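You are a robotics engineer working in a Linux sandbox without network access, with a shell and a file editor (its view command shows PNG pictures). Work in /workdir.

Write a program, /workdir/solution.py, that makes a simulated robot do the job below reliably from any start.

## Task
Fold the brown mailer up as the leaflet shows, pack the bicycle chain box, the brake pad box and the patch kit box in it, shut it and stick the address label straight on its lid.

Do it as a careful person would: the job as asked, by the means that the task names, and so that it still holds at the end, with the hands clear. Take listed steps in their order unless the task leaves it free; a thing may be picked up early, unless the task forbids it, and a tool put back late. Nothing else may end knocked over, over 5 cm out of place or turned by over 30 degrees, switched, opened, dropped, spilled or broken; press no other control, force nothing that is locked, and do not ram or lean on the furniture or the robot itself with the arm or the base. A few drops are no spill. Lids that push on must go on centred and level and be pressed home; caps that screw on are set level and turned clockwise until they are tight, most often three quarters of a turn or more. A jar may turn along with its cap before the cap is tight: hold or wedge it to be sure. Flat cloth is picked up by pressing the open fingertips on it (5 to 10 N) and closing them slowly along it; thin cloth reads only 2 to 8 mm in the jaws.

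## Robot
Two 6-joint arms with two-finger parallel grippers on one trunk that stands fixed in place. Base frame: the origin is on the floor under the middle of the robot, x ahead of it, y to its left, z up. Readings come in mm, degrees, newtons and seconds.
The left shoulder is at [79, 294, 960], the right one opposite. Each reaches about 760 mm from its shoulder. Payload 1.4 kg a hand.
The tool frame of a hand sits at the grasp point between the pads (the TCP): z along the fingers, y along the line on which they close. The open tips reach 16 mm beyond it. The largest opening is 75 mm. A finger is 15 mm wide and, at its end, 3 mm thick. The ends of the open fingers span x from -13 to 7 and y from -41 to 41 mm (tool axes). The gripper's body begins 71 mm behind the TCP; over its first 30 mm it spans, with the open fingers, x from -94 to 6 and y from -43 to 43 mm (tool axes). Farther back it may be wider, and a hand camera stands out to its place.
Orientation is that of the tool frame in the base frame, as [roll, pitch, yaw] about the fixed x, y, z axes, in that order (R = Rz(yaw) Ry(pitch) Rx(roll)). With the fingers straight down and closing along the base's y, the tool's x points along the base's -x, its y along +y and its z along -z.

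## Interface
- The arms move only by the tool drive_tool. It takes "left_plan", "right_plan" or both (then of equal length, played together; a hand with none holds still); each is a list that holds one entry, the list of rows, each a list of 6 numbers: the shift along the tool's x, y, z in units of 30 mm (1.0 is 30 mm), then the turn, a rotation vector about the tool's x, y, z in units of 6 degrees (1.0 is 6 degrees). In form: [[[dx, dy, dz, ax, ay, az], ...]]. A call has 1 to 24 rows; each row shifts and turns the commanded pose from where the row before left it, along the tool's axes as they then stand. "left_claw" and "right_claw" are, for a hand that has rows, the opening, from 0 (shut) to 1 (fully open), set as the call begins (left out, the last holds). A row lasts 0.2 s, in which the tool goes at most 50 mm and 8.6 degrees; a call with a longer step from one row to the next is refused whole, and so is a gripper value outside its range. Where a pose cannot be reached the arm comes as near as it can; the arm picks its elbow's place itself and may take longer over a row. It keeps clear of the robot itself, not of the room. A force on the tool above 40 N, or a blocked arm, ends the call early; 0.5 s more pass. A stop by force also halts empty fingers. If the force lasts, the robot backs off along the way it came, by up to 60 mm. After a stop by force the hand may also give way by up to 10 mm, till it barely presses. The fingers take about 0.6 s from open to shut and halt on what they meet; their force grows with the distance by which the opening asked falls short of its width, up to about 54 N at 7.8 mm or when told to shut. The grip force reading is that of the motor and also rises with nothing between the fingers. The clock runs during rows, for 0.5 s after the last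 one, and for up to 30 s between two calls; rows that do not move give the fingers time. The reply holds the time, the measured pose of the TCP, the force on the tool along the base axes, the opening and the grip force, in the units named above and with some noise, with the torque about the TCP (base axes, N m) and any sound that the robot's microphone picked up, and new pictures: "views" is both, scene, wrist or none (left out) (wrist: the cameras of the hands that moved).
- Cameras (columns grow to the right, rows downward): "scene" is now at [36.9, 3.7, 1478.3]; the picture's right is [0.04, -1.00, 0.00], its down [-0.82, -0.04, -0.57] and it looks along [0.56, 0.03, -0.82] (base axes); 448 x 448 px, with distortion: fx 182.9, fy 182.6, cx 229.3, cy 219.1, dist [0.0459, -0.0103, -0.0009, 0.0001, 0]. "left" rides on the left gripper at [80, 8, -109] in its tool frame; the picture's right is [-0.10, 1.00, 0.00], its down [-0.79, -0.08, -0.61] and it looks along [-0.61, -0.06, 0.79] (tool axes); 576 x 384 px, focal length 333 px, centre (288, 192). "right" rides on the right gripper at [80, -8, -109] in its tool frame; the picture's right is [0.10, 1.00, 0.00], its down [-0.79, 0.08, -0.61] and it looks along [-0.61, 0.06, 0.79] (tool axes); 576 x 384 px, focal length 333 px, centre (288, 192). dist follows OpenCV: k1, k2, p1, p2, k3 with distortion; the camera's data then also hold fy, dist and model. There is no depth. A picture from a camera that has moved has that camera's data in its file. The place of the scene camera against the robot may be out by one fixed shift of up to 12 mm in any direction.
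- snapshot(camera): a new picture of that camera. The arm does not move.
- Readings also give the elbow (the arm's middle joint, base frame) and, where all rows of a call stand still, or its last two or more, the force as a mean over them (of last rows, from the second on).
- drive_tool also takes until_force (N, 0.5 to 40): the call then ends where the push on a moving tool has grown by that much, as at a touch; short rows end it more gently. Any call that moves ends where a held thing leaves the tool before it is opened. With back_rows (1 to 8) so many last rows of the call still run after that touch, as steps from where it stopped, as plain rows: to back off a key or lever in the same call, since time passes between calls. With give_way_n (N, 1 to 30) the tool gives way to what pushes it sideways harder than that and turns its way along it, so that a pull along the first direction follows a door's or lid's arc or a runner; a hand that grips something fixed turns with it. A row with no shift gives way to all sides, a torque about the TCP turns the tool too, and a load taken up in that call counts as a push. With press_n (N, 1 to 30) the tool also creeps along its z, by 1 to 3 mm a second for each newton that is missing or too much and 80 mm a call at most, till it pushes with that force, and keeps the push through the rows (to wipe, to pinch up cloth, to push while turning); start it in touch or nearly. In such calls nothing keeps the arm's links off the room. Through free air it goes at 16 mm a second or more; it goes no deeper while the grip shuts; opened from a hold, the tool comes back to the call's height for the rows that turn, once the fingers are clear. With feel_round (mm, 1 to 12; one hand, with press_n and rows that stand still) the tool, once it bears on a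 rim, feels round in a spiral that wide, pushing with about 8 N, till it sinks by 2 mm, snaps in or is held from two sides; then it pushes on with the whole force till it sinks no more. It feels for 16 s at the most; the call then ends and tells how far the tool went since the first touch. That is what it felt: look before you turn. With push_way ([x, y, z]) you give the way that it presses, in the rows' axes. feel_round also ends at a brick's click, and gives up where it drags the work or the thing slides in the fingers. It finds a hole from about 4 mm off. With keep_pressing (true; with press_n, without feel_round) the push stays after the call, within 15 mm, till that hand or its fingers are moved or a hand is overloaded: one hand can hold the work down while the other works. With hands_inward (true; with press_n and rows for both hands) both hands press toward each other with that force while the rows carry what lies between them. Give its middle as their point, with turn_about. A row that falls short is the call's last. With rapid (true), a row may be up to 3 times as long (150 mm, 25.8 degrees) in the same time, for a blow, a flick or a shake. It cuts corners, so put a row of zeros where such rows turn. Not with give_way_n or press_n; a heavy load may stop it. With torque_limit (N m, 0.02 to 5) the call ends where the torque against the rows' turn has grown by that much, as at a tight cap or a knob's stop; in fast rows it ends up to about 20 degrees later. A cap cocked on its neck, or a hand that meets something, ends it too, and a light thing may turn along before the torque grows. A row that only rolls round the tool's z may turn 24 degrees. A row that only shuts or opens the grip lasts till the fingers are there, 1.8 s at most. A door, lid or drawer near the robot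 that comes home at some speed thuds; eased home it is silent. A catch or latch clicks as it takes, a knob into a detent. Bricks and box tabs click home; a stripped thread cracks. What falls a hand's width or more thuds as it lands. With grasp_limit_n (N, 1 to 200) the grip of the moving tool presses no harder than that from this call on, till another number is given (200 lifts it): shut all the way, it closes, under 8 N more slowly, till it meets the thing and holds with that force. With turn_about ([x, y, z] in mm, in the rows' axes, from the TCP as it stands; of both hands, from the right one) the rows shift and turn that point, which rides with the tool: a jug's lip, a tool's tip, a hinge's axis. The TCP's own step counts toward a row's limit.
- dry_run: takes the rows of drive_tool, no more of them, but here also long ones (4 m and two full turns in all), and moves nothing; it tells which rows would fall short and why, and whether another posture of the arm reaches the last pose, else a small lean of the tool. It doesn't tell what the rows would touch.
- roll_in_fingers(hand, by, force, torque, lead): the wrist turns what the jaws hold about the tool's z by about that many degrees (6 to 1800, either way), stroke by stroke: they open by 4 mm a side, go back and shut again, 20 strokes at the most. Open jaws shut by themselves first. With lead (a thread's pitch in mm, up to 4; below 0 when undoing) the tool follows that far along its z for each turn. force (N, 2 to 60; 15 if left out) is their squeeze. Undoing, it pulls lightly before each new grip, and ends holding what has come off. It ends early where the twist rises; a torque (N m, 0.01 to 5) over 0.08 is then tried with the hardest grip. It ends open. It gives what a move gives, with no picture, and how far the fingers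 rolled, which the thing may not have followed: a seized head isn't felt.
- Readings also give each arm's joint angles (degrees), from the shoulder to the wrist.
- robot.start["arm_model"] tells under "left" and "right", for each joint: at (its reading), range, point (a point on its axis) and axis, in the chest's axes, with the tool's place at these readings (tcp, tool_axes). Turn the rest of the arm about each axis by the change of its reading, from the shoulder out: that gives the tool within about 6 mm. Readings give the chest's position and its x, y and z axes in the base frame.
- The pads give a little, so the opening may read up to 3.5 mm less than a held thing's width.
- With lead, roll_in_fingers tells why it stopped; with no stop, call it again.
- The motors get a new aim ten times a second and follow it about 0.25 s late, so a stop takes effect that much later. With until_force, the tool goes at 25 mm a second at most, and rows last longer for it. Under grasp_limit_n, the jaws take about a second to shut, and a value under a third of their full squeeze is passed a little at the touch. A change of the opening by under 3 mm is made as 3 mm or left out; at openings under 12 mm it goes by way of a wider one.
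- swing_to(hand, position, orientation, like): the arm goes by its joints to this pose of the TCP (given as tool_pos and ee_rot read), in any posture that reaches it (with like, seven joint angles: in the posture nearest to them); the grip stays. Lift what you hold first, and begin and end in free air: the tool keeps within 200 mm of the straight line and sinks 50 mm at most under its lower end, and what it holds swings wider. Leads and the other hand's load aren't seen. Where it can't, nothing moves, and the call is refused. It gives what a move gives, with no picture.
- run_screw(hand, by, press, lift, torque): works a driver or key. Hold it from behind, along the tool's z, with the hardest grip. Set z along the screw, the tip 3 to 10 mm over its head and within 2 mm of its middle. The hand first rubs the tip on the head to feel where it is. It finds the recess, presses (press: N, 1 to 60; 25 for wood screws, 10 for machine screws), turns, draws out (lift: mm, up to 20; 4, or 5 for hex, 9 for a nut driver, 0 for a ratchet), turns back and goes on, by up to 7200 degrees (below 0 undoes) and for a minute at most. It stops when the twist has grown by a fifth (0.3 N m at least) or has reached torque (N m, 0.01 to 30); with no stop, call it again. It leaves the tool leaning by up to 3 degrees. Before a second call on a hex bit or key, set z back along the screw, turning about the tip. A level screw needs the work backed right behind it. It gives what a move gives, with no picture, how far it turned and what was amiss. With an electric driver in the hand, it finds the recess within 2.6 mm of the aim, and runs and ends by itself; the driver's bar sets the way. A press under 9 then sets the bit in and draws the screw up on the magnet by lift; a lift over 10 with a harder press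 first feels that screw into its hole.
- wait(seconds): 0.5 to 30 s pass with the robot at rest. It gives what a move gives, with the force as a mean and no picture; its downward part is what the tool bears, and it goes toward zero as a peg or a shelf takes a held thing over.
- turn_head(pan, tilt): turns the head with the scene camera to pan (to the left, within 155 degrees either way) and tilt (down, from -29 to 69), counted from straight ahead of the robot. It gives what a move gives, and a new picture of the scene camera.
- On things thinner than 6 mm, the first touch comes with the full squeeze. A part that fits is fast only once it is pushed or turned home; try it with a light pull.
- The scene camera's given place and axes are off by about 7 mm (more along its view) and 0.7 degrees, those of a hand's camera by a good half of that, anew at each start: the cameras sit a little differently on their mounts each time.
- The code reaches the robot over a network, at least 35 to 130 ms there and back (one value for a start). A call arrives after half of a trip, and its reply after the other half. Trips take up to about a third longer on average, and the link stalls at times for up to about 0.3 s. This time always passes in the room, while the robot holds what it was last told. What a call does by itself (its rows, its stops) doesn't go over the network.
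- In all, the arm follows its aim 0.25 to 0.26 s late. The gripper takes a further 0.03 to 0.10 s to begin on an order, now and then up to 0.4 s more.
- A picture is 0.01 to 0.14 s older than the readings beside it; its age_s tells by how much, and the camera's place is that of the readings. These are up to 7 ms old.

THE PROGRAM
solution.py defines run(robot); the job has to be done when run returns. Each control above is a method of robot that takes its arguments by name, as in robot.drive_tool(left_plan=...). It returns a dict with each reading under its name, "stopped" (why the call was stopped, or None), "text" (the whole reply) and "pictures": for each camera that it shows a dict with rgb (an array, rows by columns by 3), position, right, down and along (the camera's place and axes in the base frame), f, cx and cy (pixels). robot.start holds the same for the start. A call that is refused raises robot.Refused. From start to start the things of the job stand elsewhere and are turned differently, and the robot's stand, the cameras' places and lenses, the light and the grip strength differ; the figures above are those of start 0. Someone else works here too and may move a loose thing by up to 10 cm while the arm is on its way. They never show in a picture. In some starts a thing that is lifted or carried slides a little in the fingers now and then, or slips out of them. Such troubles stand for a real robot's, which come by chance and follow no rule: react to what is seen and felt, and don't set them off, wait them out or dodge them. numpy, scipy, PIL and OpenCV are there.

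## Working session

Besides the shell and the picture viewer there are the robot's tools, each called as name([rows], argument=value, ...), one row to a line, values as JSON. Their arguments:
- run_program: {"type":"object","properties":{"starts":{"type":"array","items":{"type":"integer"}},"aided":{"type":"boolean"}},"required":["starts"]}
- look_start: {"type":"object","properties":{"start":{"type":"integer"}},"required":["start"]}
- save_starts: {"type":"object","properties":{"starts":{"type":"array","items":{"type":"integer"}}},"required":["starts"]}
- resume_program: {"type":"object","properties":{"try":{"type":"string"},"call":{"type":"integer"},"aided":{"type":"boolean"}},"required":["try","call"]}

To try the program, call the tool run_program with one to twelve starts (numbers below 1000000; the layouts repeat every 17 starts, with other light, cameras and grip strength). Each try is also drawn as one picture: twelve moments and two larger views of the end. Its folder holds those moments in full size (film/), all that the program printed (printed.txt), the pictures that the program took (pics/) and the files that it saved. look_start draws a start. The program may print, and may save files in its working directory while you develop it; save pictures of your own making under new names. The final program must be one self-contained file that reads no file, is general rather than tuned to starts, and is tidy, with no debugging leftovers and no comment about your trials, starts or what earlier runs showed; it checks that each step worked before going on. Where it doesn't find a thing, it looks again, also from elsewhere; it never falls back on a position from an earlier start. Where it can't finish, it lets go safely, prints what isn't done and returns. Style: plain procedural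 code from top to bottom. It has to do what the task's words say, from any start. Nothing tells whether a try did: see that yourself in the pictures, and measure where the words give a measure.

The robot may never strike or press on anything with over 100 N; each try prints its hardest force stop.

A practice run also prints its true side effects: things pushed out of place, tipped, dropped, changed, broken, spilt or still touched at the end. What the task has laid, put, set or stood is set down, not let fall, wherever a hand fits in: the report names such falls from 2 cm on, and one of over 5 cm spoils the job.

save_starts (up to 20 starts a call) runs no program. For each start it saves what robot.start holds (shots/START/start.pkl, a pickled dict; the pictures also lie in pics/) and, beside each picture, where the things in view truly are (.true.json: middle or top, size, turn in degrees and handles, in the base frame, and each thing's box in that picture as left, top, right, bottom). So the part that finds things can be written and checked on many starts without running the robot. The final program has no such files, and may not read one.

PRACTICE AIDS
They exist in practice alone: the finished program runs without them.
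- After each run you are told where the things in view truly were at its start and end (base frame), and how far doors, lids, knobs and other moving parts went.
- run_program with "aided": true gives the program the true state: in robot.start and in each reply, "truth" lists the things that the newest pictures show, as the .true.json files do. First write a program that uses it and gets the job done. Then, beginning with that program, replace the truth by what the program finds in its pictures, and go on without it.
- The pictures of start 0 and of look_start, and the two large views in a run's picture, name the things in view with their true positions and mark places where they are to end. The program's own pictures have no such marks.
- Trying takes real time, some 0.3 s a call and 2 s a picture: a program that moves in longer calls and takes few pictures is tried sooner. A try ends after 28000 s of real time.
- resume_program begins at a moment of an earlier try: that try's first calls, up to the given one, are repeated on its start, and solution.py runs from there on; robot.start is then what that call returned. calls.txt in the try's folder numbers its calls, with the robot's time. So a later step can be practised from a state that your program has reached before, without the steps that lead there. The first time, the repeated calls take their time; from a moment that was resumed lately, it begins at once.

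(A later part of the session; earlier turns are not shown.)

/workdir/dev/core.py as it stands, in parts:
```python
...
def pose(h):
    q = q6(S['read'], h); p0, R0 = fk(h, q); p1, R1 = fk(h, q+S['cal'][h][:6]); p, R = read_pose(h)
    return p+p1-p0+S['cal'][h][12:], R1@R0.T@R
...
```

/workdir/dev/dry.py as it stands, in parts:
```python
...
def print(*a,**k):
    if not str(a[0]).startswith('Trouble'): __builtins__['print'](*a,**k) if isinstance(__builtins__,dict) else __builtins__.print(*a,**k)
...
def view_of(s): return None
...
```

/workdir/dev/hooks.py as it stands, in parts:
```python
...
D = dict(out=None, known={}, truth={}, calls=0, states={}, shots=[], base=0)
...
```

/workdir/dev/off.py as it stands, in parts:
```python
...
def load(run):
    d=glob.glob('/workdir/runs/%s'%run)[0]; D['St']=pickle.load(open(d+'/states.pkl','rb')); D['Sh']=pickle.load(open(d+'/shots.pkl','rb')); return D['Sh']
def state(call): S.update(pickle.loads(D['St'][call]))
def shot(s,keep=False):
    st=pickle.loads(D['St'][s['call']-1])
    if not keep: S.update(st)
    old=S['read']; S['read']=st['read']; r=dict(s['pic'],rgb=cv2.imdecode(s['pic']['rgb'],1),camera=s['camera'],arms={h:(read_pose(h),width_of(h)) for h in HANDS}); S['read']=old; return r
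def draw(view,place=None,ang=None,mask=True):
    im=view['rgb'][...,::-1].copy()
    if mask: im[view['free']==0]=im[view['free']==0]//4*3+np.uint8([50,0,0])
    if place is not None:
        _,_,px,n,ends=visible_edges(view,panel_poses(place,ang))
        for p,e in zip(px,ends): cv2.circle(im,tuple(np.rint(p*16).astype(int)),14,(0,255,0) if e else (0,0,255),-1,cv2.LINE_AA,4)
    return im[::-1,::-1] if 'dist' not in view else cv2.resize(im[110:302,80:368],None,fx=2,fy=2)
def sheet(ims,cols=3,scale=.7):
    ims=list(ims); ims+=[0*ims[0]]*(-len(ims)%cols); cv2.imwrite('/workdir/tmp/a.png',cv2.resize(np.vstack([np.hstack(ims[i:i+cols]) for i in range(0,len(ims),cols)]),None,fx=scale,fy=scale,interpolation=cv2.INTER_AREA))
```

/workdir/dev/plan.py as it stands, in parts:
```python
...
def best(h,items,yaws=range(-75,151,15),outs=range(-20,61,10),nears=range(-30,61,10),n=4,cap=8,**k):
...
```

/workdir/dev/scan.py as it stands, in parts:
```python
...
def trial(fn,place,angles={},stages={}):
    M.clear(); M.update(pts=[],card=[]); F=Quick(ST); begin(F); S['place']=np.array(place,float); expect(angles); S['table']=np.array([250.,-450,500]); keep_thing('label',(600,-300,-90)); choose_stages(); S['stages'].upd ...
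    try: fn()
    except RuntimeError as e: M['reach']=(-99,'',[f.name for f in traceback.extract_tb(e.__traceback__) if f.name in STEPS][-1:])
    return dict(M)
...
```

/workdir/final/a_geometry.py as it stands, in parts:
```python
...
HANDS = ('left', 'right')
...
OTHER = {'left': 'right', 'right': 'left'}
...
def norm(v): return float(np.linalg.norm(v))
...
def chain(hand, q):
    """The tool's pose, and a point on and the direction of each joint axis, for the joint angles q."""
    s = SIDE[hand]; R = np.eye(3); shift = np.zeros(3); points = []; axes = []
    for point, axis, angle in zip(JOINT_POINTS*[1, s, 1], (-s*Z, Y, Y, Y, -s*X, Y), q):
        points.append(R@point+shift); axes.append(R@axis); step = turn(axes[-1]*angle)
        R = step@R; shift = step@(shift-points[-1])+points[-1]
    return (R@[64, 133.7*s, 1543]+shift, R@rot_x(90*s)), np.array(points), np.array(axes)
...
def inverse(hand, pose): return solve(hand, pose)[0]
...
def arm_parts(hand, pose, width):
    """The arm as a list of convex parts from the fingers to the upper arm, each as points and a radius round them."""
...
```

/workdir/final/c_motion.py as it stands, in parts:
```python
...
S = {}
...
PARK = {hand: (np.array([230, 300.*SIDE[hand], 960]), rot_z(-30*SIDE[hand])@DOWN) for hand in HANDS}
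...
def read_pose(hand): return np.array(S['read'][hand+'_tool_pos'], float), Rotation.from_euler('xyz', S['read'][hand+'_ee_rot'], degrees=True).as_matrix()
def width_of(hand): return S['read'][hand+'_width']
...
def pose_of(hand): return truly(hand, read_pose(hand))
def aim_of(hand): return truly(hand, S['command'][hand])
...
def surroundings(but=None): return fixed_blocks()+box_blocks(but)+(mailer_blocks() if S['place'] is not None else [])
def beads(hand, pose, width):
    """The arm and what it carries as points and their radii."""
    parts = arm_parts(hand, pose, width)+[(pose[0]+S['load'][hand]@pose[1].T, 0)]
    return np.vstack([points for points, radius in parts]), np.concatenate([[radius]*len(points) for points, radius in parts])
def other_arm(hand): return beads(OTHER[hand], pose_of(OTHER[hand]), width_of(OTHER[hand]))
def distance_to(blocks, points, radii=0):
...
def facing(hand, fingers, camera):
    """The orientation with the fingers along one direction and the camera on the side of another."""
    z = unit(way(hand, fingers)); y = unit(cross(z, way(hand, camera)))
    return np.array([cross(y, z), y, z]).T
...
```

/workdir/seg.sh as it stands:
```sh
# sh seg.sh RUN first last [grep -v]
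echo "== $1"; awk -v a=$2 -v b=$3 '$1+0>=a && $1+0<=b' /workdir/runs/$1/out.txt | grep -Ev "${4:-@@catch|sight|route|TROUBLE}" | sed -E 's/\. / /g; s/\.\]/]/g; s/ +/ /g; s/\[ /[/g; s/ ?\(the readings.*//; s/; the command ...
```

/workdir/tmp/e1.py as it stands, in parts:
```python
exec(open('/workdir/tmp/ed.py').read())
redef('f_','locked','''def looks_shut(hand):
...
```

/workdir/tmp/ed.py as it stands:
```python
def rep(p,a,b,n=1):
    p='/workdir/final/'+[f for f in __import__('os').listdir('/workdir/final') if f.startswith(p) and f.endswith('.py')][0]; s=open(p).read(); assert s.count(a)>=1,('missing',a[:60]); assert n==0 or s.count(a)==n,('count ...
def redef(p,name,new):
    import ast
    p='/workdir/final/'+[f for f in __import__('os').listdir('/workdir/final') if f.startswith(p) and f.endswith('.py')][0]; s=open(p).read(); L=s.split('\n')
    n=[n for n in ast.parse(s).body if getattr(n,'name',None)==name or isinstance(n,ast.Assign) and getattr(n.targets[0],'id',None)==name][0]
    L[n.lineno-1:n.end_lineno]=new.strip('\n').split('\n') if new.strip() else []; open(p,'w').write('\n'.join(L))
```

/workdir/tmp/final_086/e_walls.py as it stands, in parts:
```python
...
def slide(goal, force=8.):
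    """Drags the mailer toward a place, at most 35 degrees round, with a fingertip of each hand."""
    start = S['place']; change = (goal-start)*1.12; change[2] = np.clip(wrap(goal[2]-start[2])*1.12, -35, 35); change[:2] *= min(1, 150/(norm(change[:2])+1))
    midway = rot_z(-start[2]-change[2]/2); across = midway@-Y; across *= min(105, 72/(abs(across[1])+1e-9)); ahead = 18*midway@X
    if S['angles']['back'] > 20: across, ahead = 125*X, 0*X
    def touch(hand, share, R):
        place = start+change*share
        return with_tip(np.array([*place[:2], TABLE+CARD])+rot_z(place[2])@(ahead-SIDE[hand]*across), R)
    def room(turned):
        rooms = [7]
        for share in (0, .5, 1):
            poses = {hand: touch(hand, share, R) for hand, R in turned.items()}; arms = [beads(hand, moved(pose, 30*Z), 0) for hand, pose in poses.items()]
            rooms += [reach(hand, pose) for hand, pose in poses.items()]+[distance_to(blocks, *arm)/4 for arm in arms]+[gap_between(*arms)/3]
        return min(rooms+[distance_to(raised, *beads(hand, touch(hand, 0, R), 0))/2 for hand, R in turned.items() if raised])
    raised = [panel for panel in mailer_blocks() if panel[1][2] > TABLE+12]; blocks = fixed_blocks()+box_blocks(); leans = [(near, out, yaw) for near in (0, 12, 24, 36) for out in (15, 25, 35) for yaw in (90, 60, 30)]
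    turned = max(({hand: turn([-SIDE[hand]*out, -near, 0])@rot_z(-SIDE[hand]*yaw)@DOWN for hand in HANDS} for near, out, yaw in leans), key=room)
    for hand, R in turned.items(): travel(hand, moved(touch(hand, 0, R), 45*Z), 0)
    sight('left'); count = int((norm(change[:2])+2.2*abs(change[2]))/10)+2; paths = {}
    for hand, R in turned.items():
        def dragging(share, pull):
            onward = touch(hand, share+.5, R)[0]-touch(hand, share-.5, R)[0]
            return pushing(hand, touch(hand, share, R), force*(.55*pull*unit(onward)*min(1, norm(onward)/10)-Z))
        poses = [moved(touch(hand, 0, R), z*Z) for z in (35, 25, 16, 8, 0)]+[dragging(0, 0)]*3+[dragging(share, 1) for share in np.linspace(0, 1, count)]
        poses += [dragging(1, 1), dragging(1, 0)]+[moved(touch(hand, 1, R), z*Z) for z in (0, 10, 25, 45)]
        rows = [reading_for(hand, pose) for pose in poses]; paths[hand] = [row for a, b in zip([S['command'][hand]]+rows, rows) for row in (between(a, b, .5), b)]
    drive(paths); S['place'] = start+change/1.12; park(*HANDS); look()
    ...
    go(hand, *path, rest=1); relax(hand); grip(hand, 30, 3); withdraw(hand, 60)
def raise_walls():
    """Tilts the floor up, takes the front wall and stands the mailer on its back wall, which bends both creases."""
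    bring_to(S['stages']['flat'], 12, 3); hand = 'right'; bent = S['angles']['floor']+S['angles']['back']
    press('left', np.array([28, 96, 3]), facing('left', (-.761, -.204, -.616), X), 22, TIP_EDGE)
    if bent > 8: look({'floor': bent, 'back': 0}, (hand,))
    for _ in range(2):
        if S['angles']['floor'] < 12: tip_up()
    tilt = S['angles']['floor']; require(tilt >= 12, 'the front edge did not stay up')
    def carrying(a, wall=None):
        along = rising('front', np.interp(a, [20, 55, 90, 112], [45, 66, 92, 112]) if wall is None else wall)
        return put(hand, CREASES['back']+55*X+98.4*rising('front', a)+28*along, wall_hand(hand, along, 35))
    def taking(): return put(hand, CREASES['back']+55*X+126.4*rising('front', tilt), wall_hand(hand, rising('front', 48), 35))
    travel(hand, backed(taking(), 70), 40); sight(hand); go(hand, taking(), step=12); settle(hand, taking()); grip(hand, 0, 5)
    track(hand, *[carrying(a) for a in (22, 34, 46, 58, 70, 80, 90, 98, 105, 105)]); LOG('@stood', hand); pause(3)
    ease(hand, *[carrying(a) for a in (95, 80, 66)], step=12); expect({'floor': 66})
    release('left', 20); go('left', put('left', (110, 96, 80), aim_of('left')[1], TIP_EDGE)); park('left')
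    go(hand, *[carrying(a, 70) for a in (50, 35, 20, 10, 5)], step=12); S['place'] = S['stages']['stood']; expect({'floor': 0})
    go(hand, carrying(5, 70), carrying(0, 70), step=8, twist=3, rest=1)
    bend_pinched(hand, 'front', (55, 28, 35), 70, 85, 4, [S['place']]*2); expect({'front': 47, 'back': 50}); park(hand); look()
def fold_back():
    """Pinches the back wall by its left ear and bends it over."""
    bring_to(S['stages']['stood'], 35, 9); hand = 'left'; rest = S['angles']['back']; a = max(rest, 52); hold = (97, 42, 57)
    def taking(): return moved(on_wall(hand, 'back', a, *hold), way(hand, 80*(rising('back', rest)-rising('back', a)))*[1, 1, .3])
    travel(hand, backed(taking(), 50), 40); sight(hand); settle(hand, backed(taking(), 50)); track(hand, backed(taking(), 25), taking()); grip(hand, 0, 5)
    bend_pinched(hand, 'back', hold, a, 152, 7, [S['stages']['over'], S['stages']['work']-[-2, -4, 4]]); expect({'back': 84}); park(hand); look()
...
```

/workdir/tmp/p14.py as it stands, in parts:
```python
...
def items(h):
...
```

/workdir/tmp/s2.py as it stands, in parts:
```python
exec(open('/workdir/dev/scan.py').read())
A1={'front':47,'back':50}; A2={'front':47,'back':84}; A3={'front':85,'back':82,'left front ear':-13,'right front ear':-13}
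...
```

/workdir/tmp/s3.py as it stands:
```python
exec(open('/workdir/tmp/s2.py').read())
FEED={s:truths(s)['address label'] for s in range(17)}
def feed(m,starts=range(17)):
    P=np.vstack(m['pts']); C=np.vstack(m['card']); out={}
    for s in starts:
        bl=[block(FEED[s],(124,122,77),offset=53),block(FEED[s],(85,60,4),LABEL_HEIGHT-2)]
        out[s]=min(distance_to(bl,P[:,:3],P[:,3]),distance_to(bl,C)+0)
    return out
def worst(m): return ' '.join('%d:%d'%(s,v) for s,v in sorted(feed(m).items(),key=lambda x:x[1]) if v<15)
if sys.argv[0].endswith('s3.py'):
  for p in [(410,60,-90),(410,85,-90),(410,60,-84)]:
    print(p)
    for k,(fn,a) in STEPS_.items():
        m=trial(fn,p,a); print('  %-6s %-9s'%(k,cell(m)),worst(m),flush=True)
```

```bash
cd /workdir; cat > tmp/e.py <<'E'
exec(open('/workdir/tmp/ed.py').read())
redef('c_','beads','''def beads(hand, pose, width):
    """The arm from above its elbow, and what it carries, as points and their radii."""
    *parts, (upper_arm, radius) = arm_parts(hand, pose, width); parts += [(upper_arm[:4], radius), (pose[0]+S['load'][hand]@pose[1].T, 0)]
    return np.vstack([points for points, radius in parts]), np.concatenate([[radius]*len(points) for points, radius in parts])
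''')
rep('e_',"leans = [(near, out, yaw) for near in (0, 12, 24, 36) for out in (15, 25, 35) for yaw in (90, 60, 30)]","leans = ((0, 15, 90), (0, 25, 90), (12, 25, 60), (12, 15, 60), (20, 30, 60), (20, 12, 30), (0, 35, 90))")
E
python3 tmp/e.py; sh seg.sh 088_start214 105 330 "@@catch|route" | head -70
```

```text
== 088_start214
106 look 0.94 at [376 45 -95] err [-10.2 -4.4 -0.3] riw-4 | 
108 sight left 0.90 87 at [375 44 -95] err [-10.5 -5.1 -0.4] 
111 sight right 0.86 30 at [374 45 -95] err [-11.5 -4.5 -0.2] 
117 !! arm can: row 2 (row 2: the arm would meet the other arm; short by 3.0 mm and 0.0 degrees)
118 !! arm can: row 1 (row 1: the arm would meet the other arm; short by 5.0 mm and 0.0 degrees)
119 !! arm can: row 1 (row 1: the arm would meet the other arm; short by 5.0 mm and 0.0 degrees)
120 !! arm can: row 1 (row 1: the arm would meet the other arm; short by 4.0 mm and 0.0 degrees)
121 @tipped r [68 -89 39] [-2 8 -1] w51 fw=5 bw=13 B[5 -3 2] t13
129 !! can: row 8 (row 8: the arm would meet the robot's body; short by 20.0 mm and 3.0 degrees)
129 TROUBLE an arm fell short of its pose 
137 resync right [1.8 1 1.8] 
144 look 0.94 at [378 41 -94] err [-10 -5 -0.7] fw-9 lfe+86 lwt+8 liw-16 rfe+5 riw-5 | 
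144 STEP folding the right ears 
147 sight left 0.66 114 at [378 42 -94] err [-10.4 -4.4 -1 ] fw-5 lfe+86 lwt+8 liw-16 rfe+4 riw-5
157 look 0.96 at [411 72 -91] err [-9.2 -4 -0.9] fw-7 lfe+88 riw-4 | 
159 sight left 0.87 70 at [410 72 -91] err [-9.7 -4.1 -0.7] fw-7 lfe+88 riw-4
162 sight right 0.73 93 at [410 73 -91] err [-10.2 -3.2 -0.7] lfe+88
163 !! at 40 N
163 TROUBLE the arm was stopped: stopped in row 5 (right hand): the force on the tool passed its limit at 40 N
177 look 0.95 at [411 72 -90] err [-9.5 -4.2 -0.3] fw-7 lfe+81 | 
177 STEP moving the bicycle chain box aside 
179 look at bicycle chain box [598.8 228.6 114.9] 0.59 err [-7.2 -5.4 -0.1]
181 look at bicycle chain box [579.2 273.8 111.8] 0.34 err [-26.8 39.8 -3.2]
185 look at bicycle chain box [598.7 229.1 114.9] 0.63 err [-7.3 -4.9 -0.1]
186 STEP folding the right ears 
188 sight left 0.87 74 at [411 72 -90] err [-9.8 -4 -0.1] fw-7 lfe+81
191 sight right 0.76 100 at [411 73 -90] err [-10 -3.2 0 ] lfe+81
192 !! at 40 N
192 TROUBLE the arm was stopped: stopped in row 5 (right hand): the force on the tool passed its limit at 40 N
206 look 0.95 at [412 72 -90] err [-9.3 -3.8 -0.2] fw-8 lfe+81 | 
206 STEP folding the right ears 
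208 sight left 0.87 77 at [411 72 -90] err [-9.5 -4.4 0.1] fw-8 lfe+81
211 sight right 0.76 92 at [411 72 -90] err [-10.2 -3.5 0.1] lfe+81
212 !! at 41 N
212 TROUBLE the arm was stopped: stopped in row 5 (right hand): the force on the tool passed its limit at 41 N
226 look 0.94 at [413 72 -90] err [-9.3 -4.1 -0.8] fw-5 lfe+82 | 
226 STEP folding the right ears 
```

```bash
cd /workdir; cat > tmp/t1.py <<'E'
exec(open('/workdir/dev/off.py').read())
def parts_gap(a,b):
    names=['f1','f2','palm','body','cam','m5','wrist','fore','upper']; best=[]
    for n,(p,r) in zip(names,a):
        for m,(q,s) in zip(names,b):
            if n in('f1','f2') or m in('f1','f2'): continue
            best.append((round(cdist(p,q).min()-r-s-13*(r>30)-13*(s>30)),n,m))
    return sorted(best)[:2]
for run in ('088_start214','088_start204','088_start219','088_start211','088_start208','088_start220','086_start9','086_start1'):
    load(run); c=[int(l.split()[0]) for l in open('runs/%s/out.txt'%run) if '@tipped' in l][0]
    for k in range(c-5,c+1,2):
        state(k); print(run,k,'read',parts_gap(arm_parts('right',S['command']['right'],50),arm_parts('left',read_pose('left'),0)),'cmd',parts_gap(arm_parts('right',S['command']['right'],50),arm_parts('left',S['command']['left'],0))[:1],'true',parts_gap(arm_parts('right',aim_of('right'),50),arm_parts('left',pose_of('left'),0))[:1], 'short' in S['read']['text'])
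E
python3 tmp/t1.py
```

```text
088_start214 116 read [(2, 'm5', 'fore'), (18, 'm5', 'upper')] cmd [(2, 'm5', 'fore')] true [(17, 'm5', 'fore')] False
088_start214 118 read [(-1, 'm5', 'fore'), (20, 'm5', 'upper')] cmd [(9, 'm5', 'fore')] true [(11, 'm5', 'fore')] True
088_start214 120 read [(3, 'm5', 'fore'), (34, 'm5', 'upper')] cmd [(23, 'm5', 'fore')] true [(11, 'm5', 'fore')] True
088_start204 112 read [(31, 'm5', 'fore'), (57, 'm5', 'upper')] cmd [(26, 'm5', 'fore')] true [(33, 'm5', 'fore')] False
088_start204 114 read [(25, 'm5', 'fore'), (54, 'm5', 'upper')] cmd [(27, 'm5', 'fore')] true [(26, 'm5', 'fore')] False
088_start204 116 read [(23, 'm5', 'fore'), (62, 'm5', 'upper')] cmd [(35, 'm5', 'fore')] true [(25, 'm5', 'fore')] False
088_start219 111 read [(30, 'm5', 'fore'), (69, 'm5', 'upper')] cmd [(23, 'm5', 'fore')] true [(34, 'm5', 'fore')] False
088_start219 113 read [(22, 'm5', 'fore'), (67, 'm5', 'upper')] cmd [(25, 'm5', 'fore')] true [(27, 'm5', 'fore')] False
088_start219 115 read [(19, 'm5', 'fore'), (65, 'm5', 'wrist')] cmd [(32, 'm5', 'fore')] true [(25, 'm5', 'fore')] False
088_start211 133 read [(25, 'm5', 'fore'), (58, 'm5', 'upper')] cmd [(20, 'm5', 'fore')] true [(29, 'm5', 'fore')] False
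088_start211 135 read [(18, 'm5', 'fore'), (54, 'm5', 'upper')] cmd [(21, 'm5', 'fore')] true [(21, 'm5', 'fore')] False
088_start211 137 read [(17, 'm5', 'fore'), (63, 'm5', 'upper')] cmd [(30, 'm5', 'fore')] true [(21, 'm5', 'fore')] False
088_start208 134 read [(19, 'm5', 'fore'), (39, 'm5', 'upper')] cmd [(13, 'm5', 'fore')] true [(25, 'm5', 'fore')] False
088_start208 136 read [(14, 'm5', 'fore'), (37, 'm5', 'upper')] cmd [(17, 'm5', 'fore')] true [(19, 'm5', 'fore')] False
088_start208 138 read [(14, 'm5', 'fore'), (49, 'm5', 'upper')] cmd [(28, 'm5', 'fore')] true [(20, 'm5', 'fore')] False
088_start220 153 read [(22, 'm5', 'fore'), (40, 'm5', 'upper')] cmd [(16, 'm5', 'fore')] true [(27, 'm5', 'fore')] False
088_start220 155 read [(15, 'm5', 'fore'), (36, 'm5', 'upper')] cmd [(18, 'm5', 'fore')] true [(20, 'm5', 'fore')] False
088_start220 157 read [(14, 'm5', 'fore'), (45, 'm5', 'upper')] cmd [(26, 'm5', 'fore')] true [(20, 'm5', 'fore')] True
086_start9 134 read [(26, 'm5', 'fore'), (42, 'm5', 'upper')] cmd [(22, 'm5', 'fore')] true [(22, 'm5', 'fore')] False
086_start9 136 read [(20, 'm5', 'fore'), (41, 'm5', 'upper')] cmd [(25, 'm5', 'fore')] true [(14, 'm5', 'fore')] False
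086_start9 138 read [(21, 'm5', 'fore'), (50, 'm5', 'upper')] cmd [(36, 'm5', 'fore')] true [(14, 'm5', 'fore')] False
086_start1 118 read [(21, 'm5', 'fore'), (38, 'm5', 'upper')] cmd [(17, 'm5', 'fore')] true [(22, 'm5', 'fore')] False
086_start1 120 read [(16, 'm5', 'fore'), (37, 'm5', 'upper')] cmd [(20, 'm5', 'fore')] true [(15, 'm5', 'fore')] False
086_start1 122 read [(13, 'm5', 'fore'), (64, 'm5', 'upper')] cmd [(27, 'm5', 'fore')] true [(11, 'm5', 'fore')] False
```

```bash
cd /workdir; cat > tmp/t2.py <<'E'
exec(open('/workdir/dev/off.py').read())
Sh=load('088_start214'); ims=[]
for s in Sh:
    if 124<s['call']<146:
        sh=shot(s); print(s['call'],s['camera'],s['by'][-2:]); state(min(145,s['call']+4) if s['call']>135 else s['call']); ims.append(draw(view_of(sh),S['place'],S['angles']))
sheet(ims,2,1)
E
python3 tmp/t2.py
```

```text
126 right ['look', 'shoot']
128 right ['look', 'shoot']
140 left ['look', 'shoot']
143 right ['look', 'shoot']
```

View /workdir/tmp/a.png

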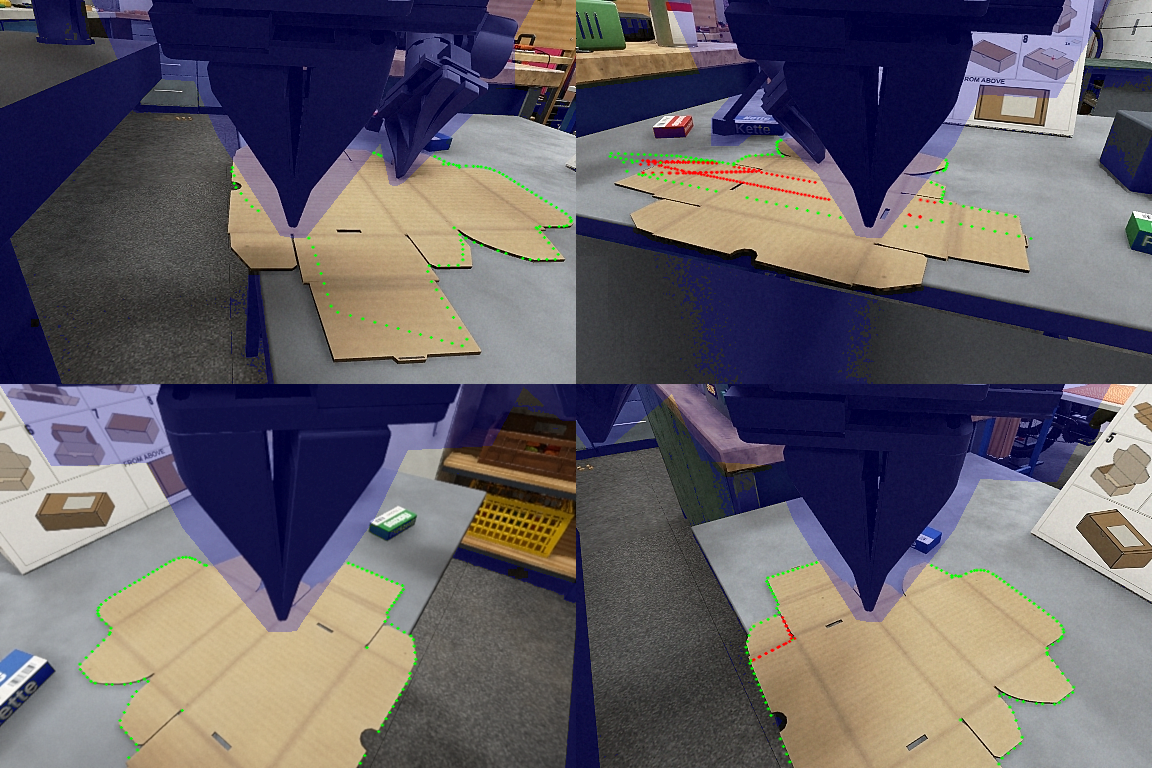

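```bash
cd /workdir; grep -n "def search_angles" -A14 final/b_vision.py | cut -c1-240; cat > tmp/t1.py <<'E'
exec(open('/workdir/dev/off.py').read())
def parts_gap(a,b):
    names=['f1','f2','palm','body','cam','m5','wrist','fore','upper']; best=[]
    for n,(p,r) in zip(names,a):
        for m,(q,s) in zip(names,b):
            if n in('f1','f2') or m in('f1','f2'): continue
            best.append((round(cdist(p,q).min()-r-s-13*(r>30)-13*(s>30)),n,m))
    return min(best)
res={}
for run in ['088_start%d'%s for s in (204,208,211,219,220)]:
    D['St']=pickle.load(open('/workdir/runs/%s/states.pkl'%run,'rb')); L=[l.split() for l in open('runs/%s/out.txt'%run)]
    tags=[(int(l[0]),l[1]+l[2]) for l in L if l[1].startswith('@') and l[1] not in('@@catch','@@push')]+[(9999,'end')]
    for c in sorted(D['St']):
        state(c)
        if c<60 or 'left_tool_pos' not in S['read'] or any(norm(pose_of(h)[0]-PARK[h][0])<30 for h in HANDS): continue
        tag=[t for k,t in tags if k>=c][0]
        for h in HANDS:
            g=parts_gap(arm_parts(h,S['command'][h],width_of(h)),arm_parts(OTHER[h],read_pose(OTHER[h]),0))+(h[0],c)
            d=res.setdefault(tag,{}); d[run[-3:]]=min(d.get(run[-3:],(999,)),g)
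for tag,d in res.items():
    if min(d.values())[0]<30: print(tag,[v[0] for v in d.values()],min(d.values()))
E
python3 tmp/t1.py; grep -h "!!" runs/088_start*/out.txt | grep -v "click\|blocked" | cut -c1-130 | head -50
```

```text
94:def search_angles(views, place, angles, expected, names, offsets):
95-    """Tries each named fold at the offsets from its angle and keeps the best, leaning to what is expected."""
96-    angles = dict(angles)
97-    for name in names:
98-        low, high = (0, 50) if name == 'floor' else (-30, 125); trials = [angles[name]]+[a for a in angles[name]+offsets if low <= a <= high]
99-        scores = [likeness(views, place, {**angles, name: a})-min(2.5, ((a-expected[name])/15)**2) for a in trials]
100-        angles[name] = trials[np.argmax(scores)]
101-    return angles
102-def fit_mailer(views, start, mean, covariance, spans):
103-    """Refines a state on the edges in the views. It holds the place, the fold angles and a change of each camera's pose.
104-
105-    Returns the state, its covariance, the share of the visible outline that was found, and that outline's number of samples."""
106-    x = np.array(start, float); prior = np.linalg.inv(covariance)
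107-    def misses(x):
108-        poses = panel_poses(x[:3], dict(zip(NAMES, x[3:20])))
@tippedr [23, 13, 16, 19, 14] (13, 'm5', 'fore', 'r', 137)
@stoodr [23, 14, 17, 31, 15] (14, 'm5', 'fore', 'r', 140)
@frontr [26, 24, 30, 37, 25] (24, 'palm', 'cam', 'r', 233)
@creasedr [31, 26, 32, 32, 31] (26, 'm5', 'palm', 'r', 384)
@upr [31, 26, 31, 32, 31] (26, 'm5', 'fore', 'r', 466)
@rolledr [5, 0, 6, 3, 28] (0, 'm5', 'palm', 'r', 433)
@@earsl [25, 27, 30, 36, 31] (25, 'palm', 'palm', 'r', 369)
@@closedr [5, 0, 6, 8] (0, 'm5', 'palm', 'r', 435)
@squeezedr [18, -1, 9, 18] (-1, 'm5', 'palm', 'r', 439)
@leavingr [4, -6, 1, 12, 29] (-6, 'palm', 'm5', 'l', 460)
@seatedr [31, 22] (22, 'fore', 'm5', 'l', 397)
@rolledl [-1, 8] (-1, 'm5', 'm5', 'l', 481)
@@closedl [-1, 10] (-1, 'm5', 'm5', 'r', 486)
@squeezedl [7, 16] (7, 'm5', 'm5', 'r', 488)
@leavingl [7, 17] (7, 'm5', 'm5', 'r', 490)
@seatedl [22, 37] (22, 'palm', 'palm', 'r', 497)
@tuckr [22, 21] (21, 'palm', 'm5', 'r', 816)
@ontop [23, 23] (23, 'palm', 'm5', 'r', 735)
@slippedr [26] (26, 'palm', 'palm', 'l', 978)
860 !! heard: thud, thud
860 !!  14 (right hand): the held thing left the tool; the commanded pose is now the measured one
525 !! m can: row 3 (row 3: the arm would meet the robot's body; short by 7.0 mm and 1.0 degrees)
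526 !! m can: row 1 (row 1: the arm would meet the robot's body; short by 5.0 mm and 1.0 degrees)
535 !! m can: row 2 (row 2: the arm would meet the robot's body; short by 4.0 mm and 1.0 degrees)
605 !! at 40 N (the readings are from after the stop); the commanded pose is now the measured one
429 !! at 40 N (the readings are from after the stop); the commanded pose is now the measured one
117 !!  arm can: row 2 (row 2: the arm would meet the other arm; short by 3.0 mm and 0.0 degrees)
118 !!  arm can: row 1 (row 1: the arm would meet the other arm; short by 5.0 mm and 0.0 degrees)
119 !!  arm can: row 1 (row 1: the arm would meet the other arm; short by 5.0 mm and 0.0 degrees)
120 !!  arm can: row 1 (row 1: the arm would meet the other arm; short by 4.0 mm and 0.0 degrees)
129 !!  can: row 8 (row 8: the arm would meet the robot's body; short by 20.0 mm and 3.0 degrees)
163 !! at 40 N (the readings are from after the stop); the commanded pose is now the measured one
192 !! at 40 N (the readings are from after the stop); the commanded pose is now the measured one
212 !! at 41 N (the readings are from after the stop); the commanded pose is now the measured one
555 !! can: row 13 (row 13: the arm would meet the robot's body; short by 9.0 mm and 0.0 degrees)
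157 !!  arm can: row 1 (row 1: the arm would meet the other arm; short by 4.0 mm and 0.0 degrees)
178 !!  arm can: row 1 (row 1: the arm would meet the other arm; short by 4.0 mm and 0.0 degrees)
```

```bash
cd /workdir; cat dev/scan.py | head -30; cat > tmp/t1.py <<'E'
exec(open('/workdir/dev/off.py').read())
load('088_start214')
for k in (116,118,120):
    state(k)
    for h,pose in (('right',S['command']['right']),('left',read_pose('left'))):
        q=inverse(h,pose); _,J,A=chain(h,q); print(k,h,q.round(),J[2:].round().tolist(),arm_parts(h,pose,0)[5][0].round().tolist())
E
python3 tmp/t1.py
```

```text
"""margins of one step as a function of the mailer's place (travel is teleport)"""
src=open('/workdir/dev/dry.py').read().replace("__name__=='__main__'","False"); exec(src)
M={}
class Quick(Fake):
    def check(s,h):
        q=inverse(h,s.p[h]); m=np.minimum(q-JOINT_LOW,JOINT_HIGH-q); low('reach',min(m.min(),(q[2]-14)/2),h[0]+('j%d'%(m.argmin()+1) if m.min()<(q[2]-14)/2 else 'far'))
        B={k:beads(k,s.p[k],s.w[k]) for k in HANDS}; low('gap',gap_between(B['left'],B['right']),''); pts,rad=B[h]; nf=2*len(FINGER); n=len(pts)-len(S['load'][h])
        low('table',(pts[nf:n,2]-rad[nf:n]).min()-TABLE,h[0]); low('trunk',distance_to(fixed_blocks()[4:5],pts,rad),h[0]); k=pts[:,2]-rad<TABLE+100; M['pts'].append(np.c_[pts,rad,np.full(len(rad),SIDE[h])][k])
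        if S['place'] is not None and h==s.last: 
            key=(tuple(S['place']),tuple(S['angles'].values()))
            if key!=M.get('key'): M['key']=key; c=carried(panel_poses(S['place'],S['angles']),EDGE_PANEL,EDGE_POINT)[::2]; M['card'].append(c)
def low(k,v,t):
    if v<M.get(k,(1e9,))[0]: M[k]=(v,t,[f.name for f in traceback.extract_stack() if f.name in STEPS][-1:])
STEPS='press tip_up bend_pinched raise_walls fold_back fold_front fold_ear catch_side crease_side raise_side roll_side draw_walls lock_side seat_side stow hold_wall fold_wing bend_tuck hold_top shut_lid stick_label take_label slide release'.split()
def travel(hand,goal,claw=None):
    F=S['robot']; S['command'][hand]=goal; F.p[hand]=goal; F.last=hand
    if claw is not None: F.w[hand]=claw
    S['read']=F.reply()
    if norm(goal[0]-PARK[hand][0])>1: F.check(hand)
def look(expected=None,hands=HANDS): expect(expected or {}); park(*hands)
def bring_to(*a): pass
def pushing(hand,pose,force,tip=TIP):
    c=real_pushing(hand,pose,force,tip); low('push',reach(hand,c),hand[0]); return pose
ST=pickle.load(open('/workdir/shots/12/start.pkl','rb'))
def trial(fn,place,angles={},stages={}):
    M.clear(); M.update(pts=[],card=[]); F=Quick(ST); begin(F); S['place']=np.array(place,float); expect(angles); S['table']=np.array([250.,-450,500]); keep_thing('label',(600,-300,-90)); choose_stages(); S['stages'].update({k:np.array(v,float) for k,v in stages.items()}); park(*HANDS)
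    try: fn()
    except RuntimeError as e: M['reach']=(-99,'',[f.name for f in traceback.extract_tb(e.__traceback__) if f.name in STEPS][-1:])
    return dict(M)
def brief(m): return ' '.join('%s %d%s'%(k,m[k][0],'(%s %s)'%(m[k][1],''.join(m[k][2])) if m[k][0]<lim else '') for k,lim in (('reach',4),('push',2),('gap',8),('table',4),('trunk',10)) if k in m and m[k][0]<lim+20)
116 right [ 56.  36.  94.  32. 102. -31.] [[160.0, -155.0, 1173.0], [288.0, 32.0, 1061.0], [301.0, 51.0, 991.0], [301.0, 51.0, 991.0]] [[325.0, 86.0, 1005.0], [343.0, 112.0, 1015.0]]
116 left [ 17.  68.  56.  60.  42. -74.] [[313.0, 225.0, 1061.0], [540.0, 157.0, 974.0], [535.0, 159.0, 900.0], [535.0, 159.0, 900.0]] [[578.0, 146.0, 897.0], [609.0, 136.0, 894.0]]
118 right [ 54.  35.  88.  39. 101. -33.] [[162.0, -161.0, 1175.0], [302.0, 31.0, 1089.0], [315.0, 48.0, 1019.0], [315.0, 48.0, 1019.0]] [[341.0, 83.0, 1032.0], [359.0, 108.0, 1041.0]]
118 left [ 17.  67.  57.  60.  42. -74.] [[313.0, 225.0, 1062.0], [539.0, 157.0, 974.0], [534.0, 159.0, 900.0], [534.0, 159.0, 900.0]] [[577.0, 146.0, 897.0], [609.0, 137.0, 895.0]]
120 right [ 51.  37.  80.  47. 100. -36.] [[172.0, -162.0, 1172.0], [326.0, 29.0, 1113.0], [338.0, 45.0, 1042.0], [338.0, 45.0, 1042.0]] [[366.0, 79.0, 1055.0], [386.0, 104.0, 1064.0]]
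120 left [ 17.  67.  57.  60.  42. -74.] [[313.0, 225.0, 1061.0], [540.0, 157.0, 974.0], [534.0, 159.0, 900.0], [534.0, 159.0, 900.0]] [[577.0, 146.0, 897.0], [609.0, 137.0, 895.0]]
```

```bash
cd /workdir; cat tmp/s5.py | head -20; cat > tmp/t1.py <<'E'
exec(open('/workdir/dev/scan.py').read())
src=open('final/e_walls.py').read(); src=src[src.index('def raise_walls'):src.index('def fold_back')]
def show(m): return ' '.join('%s %d(%s %s)'%(k,m[k][0],m[k][1],''.join(m[k][2])[:8]) for k in ('reach','push','gap','table'))
for yaw in (-95,-92.5,-90,-87,-84):
    for y in (42,58):
        print(yaw,y,show(trial(raise_walls,(372,y,yaw))))
for hold in ("[28, 96, 3]), facing('left', (-.761, -.204, -.616), X)","[40, 96, 3]), facing('left', (-.761, -.204, -.616), X)","[28, 96, 3]), facing('left', (-.83, -.2, -.52), X)","[28, 96, 3]), facing('left', (-.761, -.1, -.64), X)","[28, 96, 3]), facing('left', (-.761, -.204, -.616), (1,.5,0))","[28, 96, 3]), facing('left', (-.761, -.204, -.616), (1,-.5,0))"):
    exec(src.replace("[28, 96, 3]), facing('left', (-.761, -.204, -.616), X)",hold)); print(hold,show(trial(raise_walls,(372,42,-92.5))))
E
python3 tmp/t1.py
```

```text
exec(open('/workdir/tmp/s3.py').read())
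c=np.array(eval(sys.argv[1]),float); P=[c]+[c+d*s for d in (14*X,14*Y,4*Z) for s in(-1,1)]; print([p.tolist() for p in P])
for k,(fn,a) in STEPS_.items():
    if len(sys.argv)>2 and k not in sys.argv[2].split(','): continue
    ms=[trial(fn,p,a) for p in P]; print('%-6s'%k,' '.join('%-7s'%cell(m) for m in ms),'|',brief(ms[0]),'|',worst(ms[0]),'|',min(min(feed(m).values()) for m in ms).round(),flush=True)Traceback (most recent call last):
  File "/workdir/tmp/t1.py", line 6, in <module>
    print(yaw,y,show(trial(raise_walls,(372,y,yaw))))
                     ~~~~~^^^^^^^^^^^^^^^^^^^^^^^^^
  File "<string>", line 26, in trial
  File "/workdir/final/j_main.py", line 9, in choose_stages
    flat = max(np.array([(372, y, -92.5) for y in (42, 50, 58)]), key=lying); work = max(np.array([(410, y, -91.) for y in (76, 86, 66, 96, 56, 46, 36)]), key=working)
  File "/workdir/final/j_main.py", line 5, in lying
    def lying(place): return min(18, distance_to(blocks, [*place[:2], TABLE]+EDGE_POINT@rot_z(place[2]).T))
                                     ~~~~~~~~~~~^^^^^^^^^^^^^^^^^^^^^^^^^^^^^^^^^^^^^^^^^^^^^^^^^^^^^^^^^^
  File "/workdir/final/c_motion.py", line 120, in distance_to
    R, middle, half = map(np.array, zip(*blocks)); beyond = abs((points-middle[:, None])@R)-half[:, None]
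    ^^^^^^^^^^^^^^^
ValueError: setting an array element with a sequence. The requested array has an inhomogeneous shape after 1 dimensions. The detected shape was (176,) + inhomogeneous part.
```

```bash
cd /workdir; cat dev/dry.py | cut -c1-250; cat dry_all.sh
```

```text
"""kinematic dry run over the layouts: python3 dev/dry.py 0,1,2 [first step] [last step]"""
exec(open('/workdir/dev/off.py').read()); import json
class Refused(Exception): pass
FOOT=[]
class Fake:
    Refused=Refused
    def __init__(s,st): s.start=st; s.seen={}; s.p={h:(np.array(st[h+'_tool_pos']),Rotation.from_euler('xyz',st[h+'_ee_rot'],degrees=True).as_matrix()) for h in HANDS}; s.w={h:75 for h in HANDS}; s.t=0; s.n=0
    def warn(s,kind,v,txt=''):
        names=[f.name for f in traceback.extract_stack()[3:] if f.name not in('go','drive','drive_tool','warn','check','<listcomp>','<lambda>','track','work','arrive','ease','settle','grip','relax')]
        k=(kind,'>'.join(names[-2:]))
        if k not in s.seen or v<s.seen[k][0]: s.seen[k]=(v,txt)
    def check(s,h):
        q=inverse(h,s.p[h]); m=np.minimum(q-JOINT_LOW,JOINT_HIGH-q)
        if m.min()<2: s.warn('limit '+h[0],m.min(),'j%d'%(m.argmin()+1))
        if q[2]<19: s.warn('straight '+h[0],q[2]-14)
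        B={k:beads(k,s.p[k],s.w[k]) for k in HANDS}; g=gap_between(B['left'],B['right'])
        if g<3: s.warn('gap',g)
        pts,rad=B[h]; fb=fixed_blocks(); nf=2*len(FINGER); fn=[f.name for f in traceback.extract_stack()]
        for nm,bl,i0,lim in (('table',fb[:1],nf,3),('room',fb[1:8],0,5),('feeder',fb[8:],nf if 'take_label' in fn else 0,12),('box',box_blocks(),nf if 'shift_box' in fn or 'pick' in fn else 0,3)):
            i1=len(pts)-len(S['load'][h]) if nm=='table' else len(pts)
            if bl and (d:=distance_to(bl,pts[i0:i1],rad[i0:i1]))<lim: s.warn(nm+' '+h[0],d)
        if 'travel' in fn and S['place'] is not None and (d:=distance_to(mailer_blocks(),pts,rad))<4: s.warn('mailer '+h[0],d)
        if 'label' in S['things'] and S['place'] is not None and not {'slide','shift_box','clear_away'}&set(fn) and (d:=distance_to(fb[8:],carried(panel_poses(S['place'],S['angles']),EDGE_PANEL,EDGE_POINT)))<8: s.warn('card-feeder',d)
        if not {'shift_box','pack','take_label'}&set(fn): FOOT.append((pts-rad[:,None]*Z)[pts[:,2]-rad<TABLE+28])
    def reply(s):
        r=dict(time=s.t,stopped=None,text='click' if 'lock_side' in [f.name for f in traceback.extract_stack()] else '')
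        for h in HANDS:
            w=s.w[h]; fn=[f.name for f in traceback.extract_stack()]
            if w==0 and 'hold_wall' in fn: w=8
            if w==0 and ('pick' in fn and h==s.last or h in S['carried']): w=BOXES[S['carried'].get(h,D.get('name'))][1][1]-1
            r.update({h+'_tool_pos':s.p[h][0].tolist(),h+'_ee_rot':Rotation.from_matrix(s.p[h][1]).as_euler('xyz',degrees=True).tolist(),h+'_width':w,h+'_wrist_force':[0,0,0],h+'_joint angles':np.insert(inverse(h,s.p[h]),2,0).tolist()})
        s.n+=1; return r
    def drive_tool(s,**k):
        n=max(len(k[h+'_plan'][0]) for h in HANDS if h+'_plan' in k); s.t+=.2*n+.6
        for i in range(n):
            for h in HANDS:
                if h+'_plan' in k:
                    if h+'_claw' in k: s.w[h]=k[h+'_claw']*75
                    r=np.array(k[h+'_plan'][0][i]); p,R=s.p[h]; s.last=h
                    if norm(r[:3])*30>50 or norm(r[3:])*6>8.6: s.warn('row',0,str(r))
                    s.p[h]=(p+R@r[:3]*30,R@turn(r[3:]*6))
                    if (i%2==0 or i==n-1) and norm(r)>1e-6: s.check(h)
        return s.reply()
    def wait(s,seconds): s.t+=seconds; return s.reply()
def truths(s):
    T={}
    for f in glob.glob(f'/workdir/shots/{s}/pics/*.true.json'):
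        J=json.load(open(f)); J=J if isinstance(J,list) else J.get('things',J); T.update({t['name']:np.array([*t['centre'][:2],t['yaw']]) for t in J if 'centre' in t and 'yaw' in t})
    if s==2: T['brake pad box']=np.array([560,260,30.])
    return T
EDGES=[350,250,350,350,300,300,350,250,300,300,300,300,300,300,250,300,300]; RIGHTS=[-445,-515,-488,-350,-462,-395,-425,-510,-404,-366,-480,-405,-402,-364,-484,-548,-412]
def look(expected=None,hands=HANDS):
    expect(expected or {})
    for hand in hands:
        for yaw in (50,) if len(hands)==2 else (75,10): travel(hand,overlook(hand,yaw),0)
        park(hand)
def look_pose(hand,a): return viewpoint(hand, spot(hand, (0, 15, 40)), 50, 12, 0, 340)
def sight(hand): pass
real_pushing=pushing
def pushing(hand,pose,force,tip=TIP):
    r=reach(hand,real_pushing(hand,pose,force,tip))
    if r<0: S['robot'].warn('pushlimit '+hand[0],r)
    return pose
def print(*a,**k):
    if not str(a[0]).startswith('Trouble'): __builtins__['print'](*a,**k) if isinstance(__builtins__,dict) else __builtins__.print(*a,**k)
def look_at(hand,name): D['name']=name; return S['things'][name]
def shoot(h): return None
def view_of(s): return None
def spot_thing(n,v,p=None): return p,1
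def see_label(pivot,hangs): return (1 if len(hangs)>1 or D.get('laid') else 0),label_goal(),10
def overhang(hand,name): travel(hand, viewpoint(hand, spot('right', STOWAGE[name][0]), 10, 0, 0, 300), 0); return 0*X
def fit_block(v,g,*a): return g,1
def box_contrast(*a): pass
def sight(hand,s=1): pass
def LOG(tag,*a):
    if tag=='TROUBLE': D['ev'].append('TROUBLE %s %s'%([(f.name,f.lineno) for f in traceback.extract_tb(a[0].__traceback__)[1:4]],a[0])); raise KeyError('stop')
    if tag=='route' and a[2]<6: D['ev'].append('route %s %s %s %d'%(traceback.extract_stack()[-4].name,a[0],[int(i) for i in a[1]],a[2]))
    if tag=='@laid': D['laid']=1
    if tag=='stages': D['ev'].append('y%d'%a[1][1])
    if tag in('shift','pull','pitch'): D['ev'].append(tag+' '+' '.join(fmt(x.round() if isinstance(x,np.ndarray) else x)[:40].replace('bicycle ','').replace(' box','') for x in a))
def dry(s,first=None,last=None,stages=None):
    st=pickle.load(open(f'/workdir/shots/{s}/start.pkl','rb')); F=Fake(st); begin(F); T=truths(s); S['place']=T['brown mailer']; S['place'][2]=wrap(S['place'][2]+90)-90; D['ev']=[]; D['laid']=0; D['tries']=4
    S['table']=np.array([EDGES[s],RIGHTS[s],RIGHTS[s]+950.])
    for n in BOXES: keep_thing(n,T[n])
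    keep_thing('label',T['address label']); choose_stages(); S['stages'].update(stages or {})
    try:
        park(*HANDS)
        if first: first(); F.seen={}
        work(last)
    except KeyError as e: pass
    except Exception as e: D['ev'].append('CRASH %s %r'%([(f.name,f.lineno) for f in traceback.extract_tb(sys.exc_info()[2])[-4:]],e))
    return F
def report(s,F):
    print('==',s,'calls',F.n,'t',round(F.t),{k:v.round().astype(int).tolist() for k,v in S['stages'].items()} if D.get('showstages') else '',' | '.join(D['ev'])); print('   ','; '.join('%s %s %d%s'%(*k,v[0],' '+v[1] if v[1] else '') for k,v in F.seen
if __name__=='__main__' and len(sys.argv)>1:
    for s in map(int,sys.argv[1].split(',')): report(s,dry(s,last=sys.argv[2] if len(sys.argv)>2 else None))
cd /workdir; (python3 dev/dry.py 0,1,2,3,4,5,6,7,8 $1 > tmp/d1.txt &  python3 dev/dry.py 9,10,11,12,13,14,15,16 $1 > tmp/d2.txt; wait) ; cat tmp/d1.txt tmp/d2.txt | sed -E 's/\. / /g; s/\.\]/]/g; s/ +/ /g; s/ pad| kit//g; s/\[ /[/g' | grep -v '^ *$' | cut -c1-450
```

```bash
cd /workdir; tail -n +31 dev/scan.py | cut -c1-200
```

```text
def cell(m):
    bad=[('%s%d'%(m[k][1] if k=='reach' else k[0].upper(),m[k][0]) if m[k][0]>-99 else 'X'+''.join(m[k][2])[:6]) for k,lim in (('reach',2),('push',0),('gap',8),('table',3),('trunk',5)) if k in m and m
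    return bad[0] if bad else 'ok%d'%m['reach'][0]
def table(fn,xs,ys,yaws,angles={},stages=lambda p:{}):
    for yaw in yaws:
        for y in ys: print('yaw %d y %4d '%(yaw,y),' '.join('%-9s'%cell(trial(fn,(x,y,yaw),angles,stages((x,y,yaw)))) for x in xs),flush=True)
def poly_dist(P,poly):
    a=poly[:,:2]; b=np.roll(a,-1,0); e=b-a; d=P[:,None,:2]-a
    t=np.clip((d*e).sum(2)/((e*e).sum(1)+1e-9),0,1); dist=np.linalg.norm(d-t[...,None]*e,axis=2).min(1)
    ins=((((a[:,1]>P[:,None,1])!=(b[:,1]>P[:,None,1]))&(P[:,None,0]<a[:,0]+e[:,0]*d[...,1]/(e[:,1]+1e-12))).sum(1)%2)==1
    return np.hypot(np.where(ins,0,dist),P[:,2])
def _fine():
    out=[]
    for z in np.r_[np.arange(16,-42,-4.),-42,-52,-62]:
        x0=np.interp(-z,[-16,0,20,33,42],[-6,-19,-47,-70,-95]); t=np.interp(-z,[-16,42,62],[3,22,25])
        for x in np.linspace(x0,7,max(3,int((7-x0)/7))): out+=[(x,0,z),(x,t,z)]
        for y in np.linspace(0,t,4)[1:-1]: out+=[(x0,y,z),(7,y,z)]
    return np.array(out)
FINE=_fine(); BODY=np.array([(x,y,z) for x in np.linspace(-95,8,11) for y in np.linspace(-43,43,9) for z in (-62,-76,-90) if z==-62 or abs(y)==43 or x in(-95,8)])
def clear(hand,pose,w,angles=None,trim=12,skip=()):
    parts=arm_parts(hand,pose,w); F=FINE[FINE[:,2]<=16-trim]; loc=np.vstack([F*[1,s,1]+[0,s*w/2,0] for s in(-1,1)]+[BODY])
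    pts=np.vstack([pose[0]+loc@pose[1].T]+[p for p,r in parts[3:]]); rad=np.r_[np.zeros(len(loc)),np.concatenate([[r]*len(p) for p,r in parts[3:]])]
    out=[((pts[:,2]-rad).min()-TABLE,'table')]
    for n,R,t,o in zip(NAMES,*panel_poses(S['place'],{**S['angles'],**(angles or {})}),OUTLINES):
        if n not in skip: out.append(((poly_dist((pts-t)@R,o)-1.5-rad).min(),n))
    return sorted(out)
FEED={s:truths(s)['address label'] for s in range(17)}
FB=[b for s in FEED for b in (block(FEED[s],(124,122,77),offset=53),block(FEED[s],(85,60,4),LABEL_HEIGHT-2))]
def feeders(hand,pose,w): return distance_to(FB,*beads(hand,pose,w))
```

```bash
cd /workdir; sed -i 's/BODY=np.array/CASE=np.array/; s/+\[BODY\])/+[CASE])/; s/fixed_blocks()\[4:5\]/BODY/' dev/scan.py; python3 tmp/t1.py
```

```text
Traceback (most recent call last):
  File "/workdir/tmp/t1.py", line 6, in <module>
    print(yaw,y,show(trial(raise_walls,(372,y,yaw))))
                     ~~~~~^^^^^^^^^^^^^^^^^^^^^^^^^
  File "<string>", line 26, in trial
  File "/workdir/final/j_main.py", line 10, in choose_stages
    S['stages'] = {'flat': flat, 'stood': np.array([385, 50, -67.]), 'over': np.array([412, 70, -68.]), 'work': work}; S['place'] = place; LOG('stages', flat, work)
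                                                                                                                                           ~~~^^^^^^^^^^^^^^^^^^^^^^
  File "<string>", line 79, in LOG
KeyError: 'ev'
```

```bash
cd /workdir; sed -i "s/^M={}/M={}; D['ev']=[]/" dev/scan.py; python3 tmp/t1.py
```

```text
-95 42 reach 4(lj4 raise_wa) push 26(r bend_pin) gap 18( tip_up) table 15(l press)
-95 58 reach 1(lj4 raise_wa) push 26(r bend_pin) gap 12( tip_up) table 15(l press)
-92.5 42 reach 9(lj4 raise_wa) push 26(r bend_pin) gap 23( tip_up) table 15(l press)
-92.5 58 reach 7(lj4 raise_wa) push 26(r bend_pin) gap 18( tip_up) table 15(l press)
-90 42 reach 10(rj3 raise_wa) push 26(r bend_pin) gap 28( tip_up) table 15(l press)
-90 58 reach 12(lj4 raise_wa) push 26(r bend_pin) gap 23( tip_up) table 15(l press)
-87 42 reach 9(rj4 raise_wa) push 26(r bend_pin) gap 35( tip_up) table 15(l press)
-87 58 reach 7(rj4 raise_wa) push 26(r bend_pin) gap 30( tip_up) table 15(l press)
-84 42 reach 0(rj4 raise_wa) push 26(r bend_pin) gap 41( tip_up) table 15(l press)
-84 58 reach 0(rj4 raise_wa) push 26(r bend_pin) gap 37( tip_up) table 15(l press)
[28, 96, 3]), facing('left', (-.761, -.204, -.616), X) reach 9(lj4 raise_wa) push 26(r bend_pin) gap 23( tip_up) table 15(l press)
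[40, 96, 3]), facing('left', (-.761, -.204, -.616), X) reach 9(lj4 raise_wa) push 26(r bend_pin) gap 31( tip_up) table 15(l press)
[28, 96, 3]), facing('left', (-.83, -.2, -.52), X) reach 5(lj4 raise_wa) push 26(r bend_pin) gap 36( tip_up) table -1(l press)
[28, 96, 3]), facing('left', (-.761, -.1, -.64), X) reach 12(rj3 raise_wa) push 26(r bend_pin) gap 18( tip_up) table 17(l press)
[28, 96, 3]), facing('left', (-.761, -.204, -.616), (1,.5,0)) reach 0(lj6 raise_wa) push 8(l press) gap 23( tip_up) table 17(l press)
[28, 96, 3]), facing('left', (-.761, -.204, -.616), (1,-.5,0)) reach 3(lj4 raise_wa) push 23(l press) gap 31( tip_up) table 29(l press)
```

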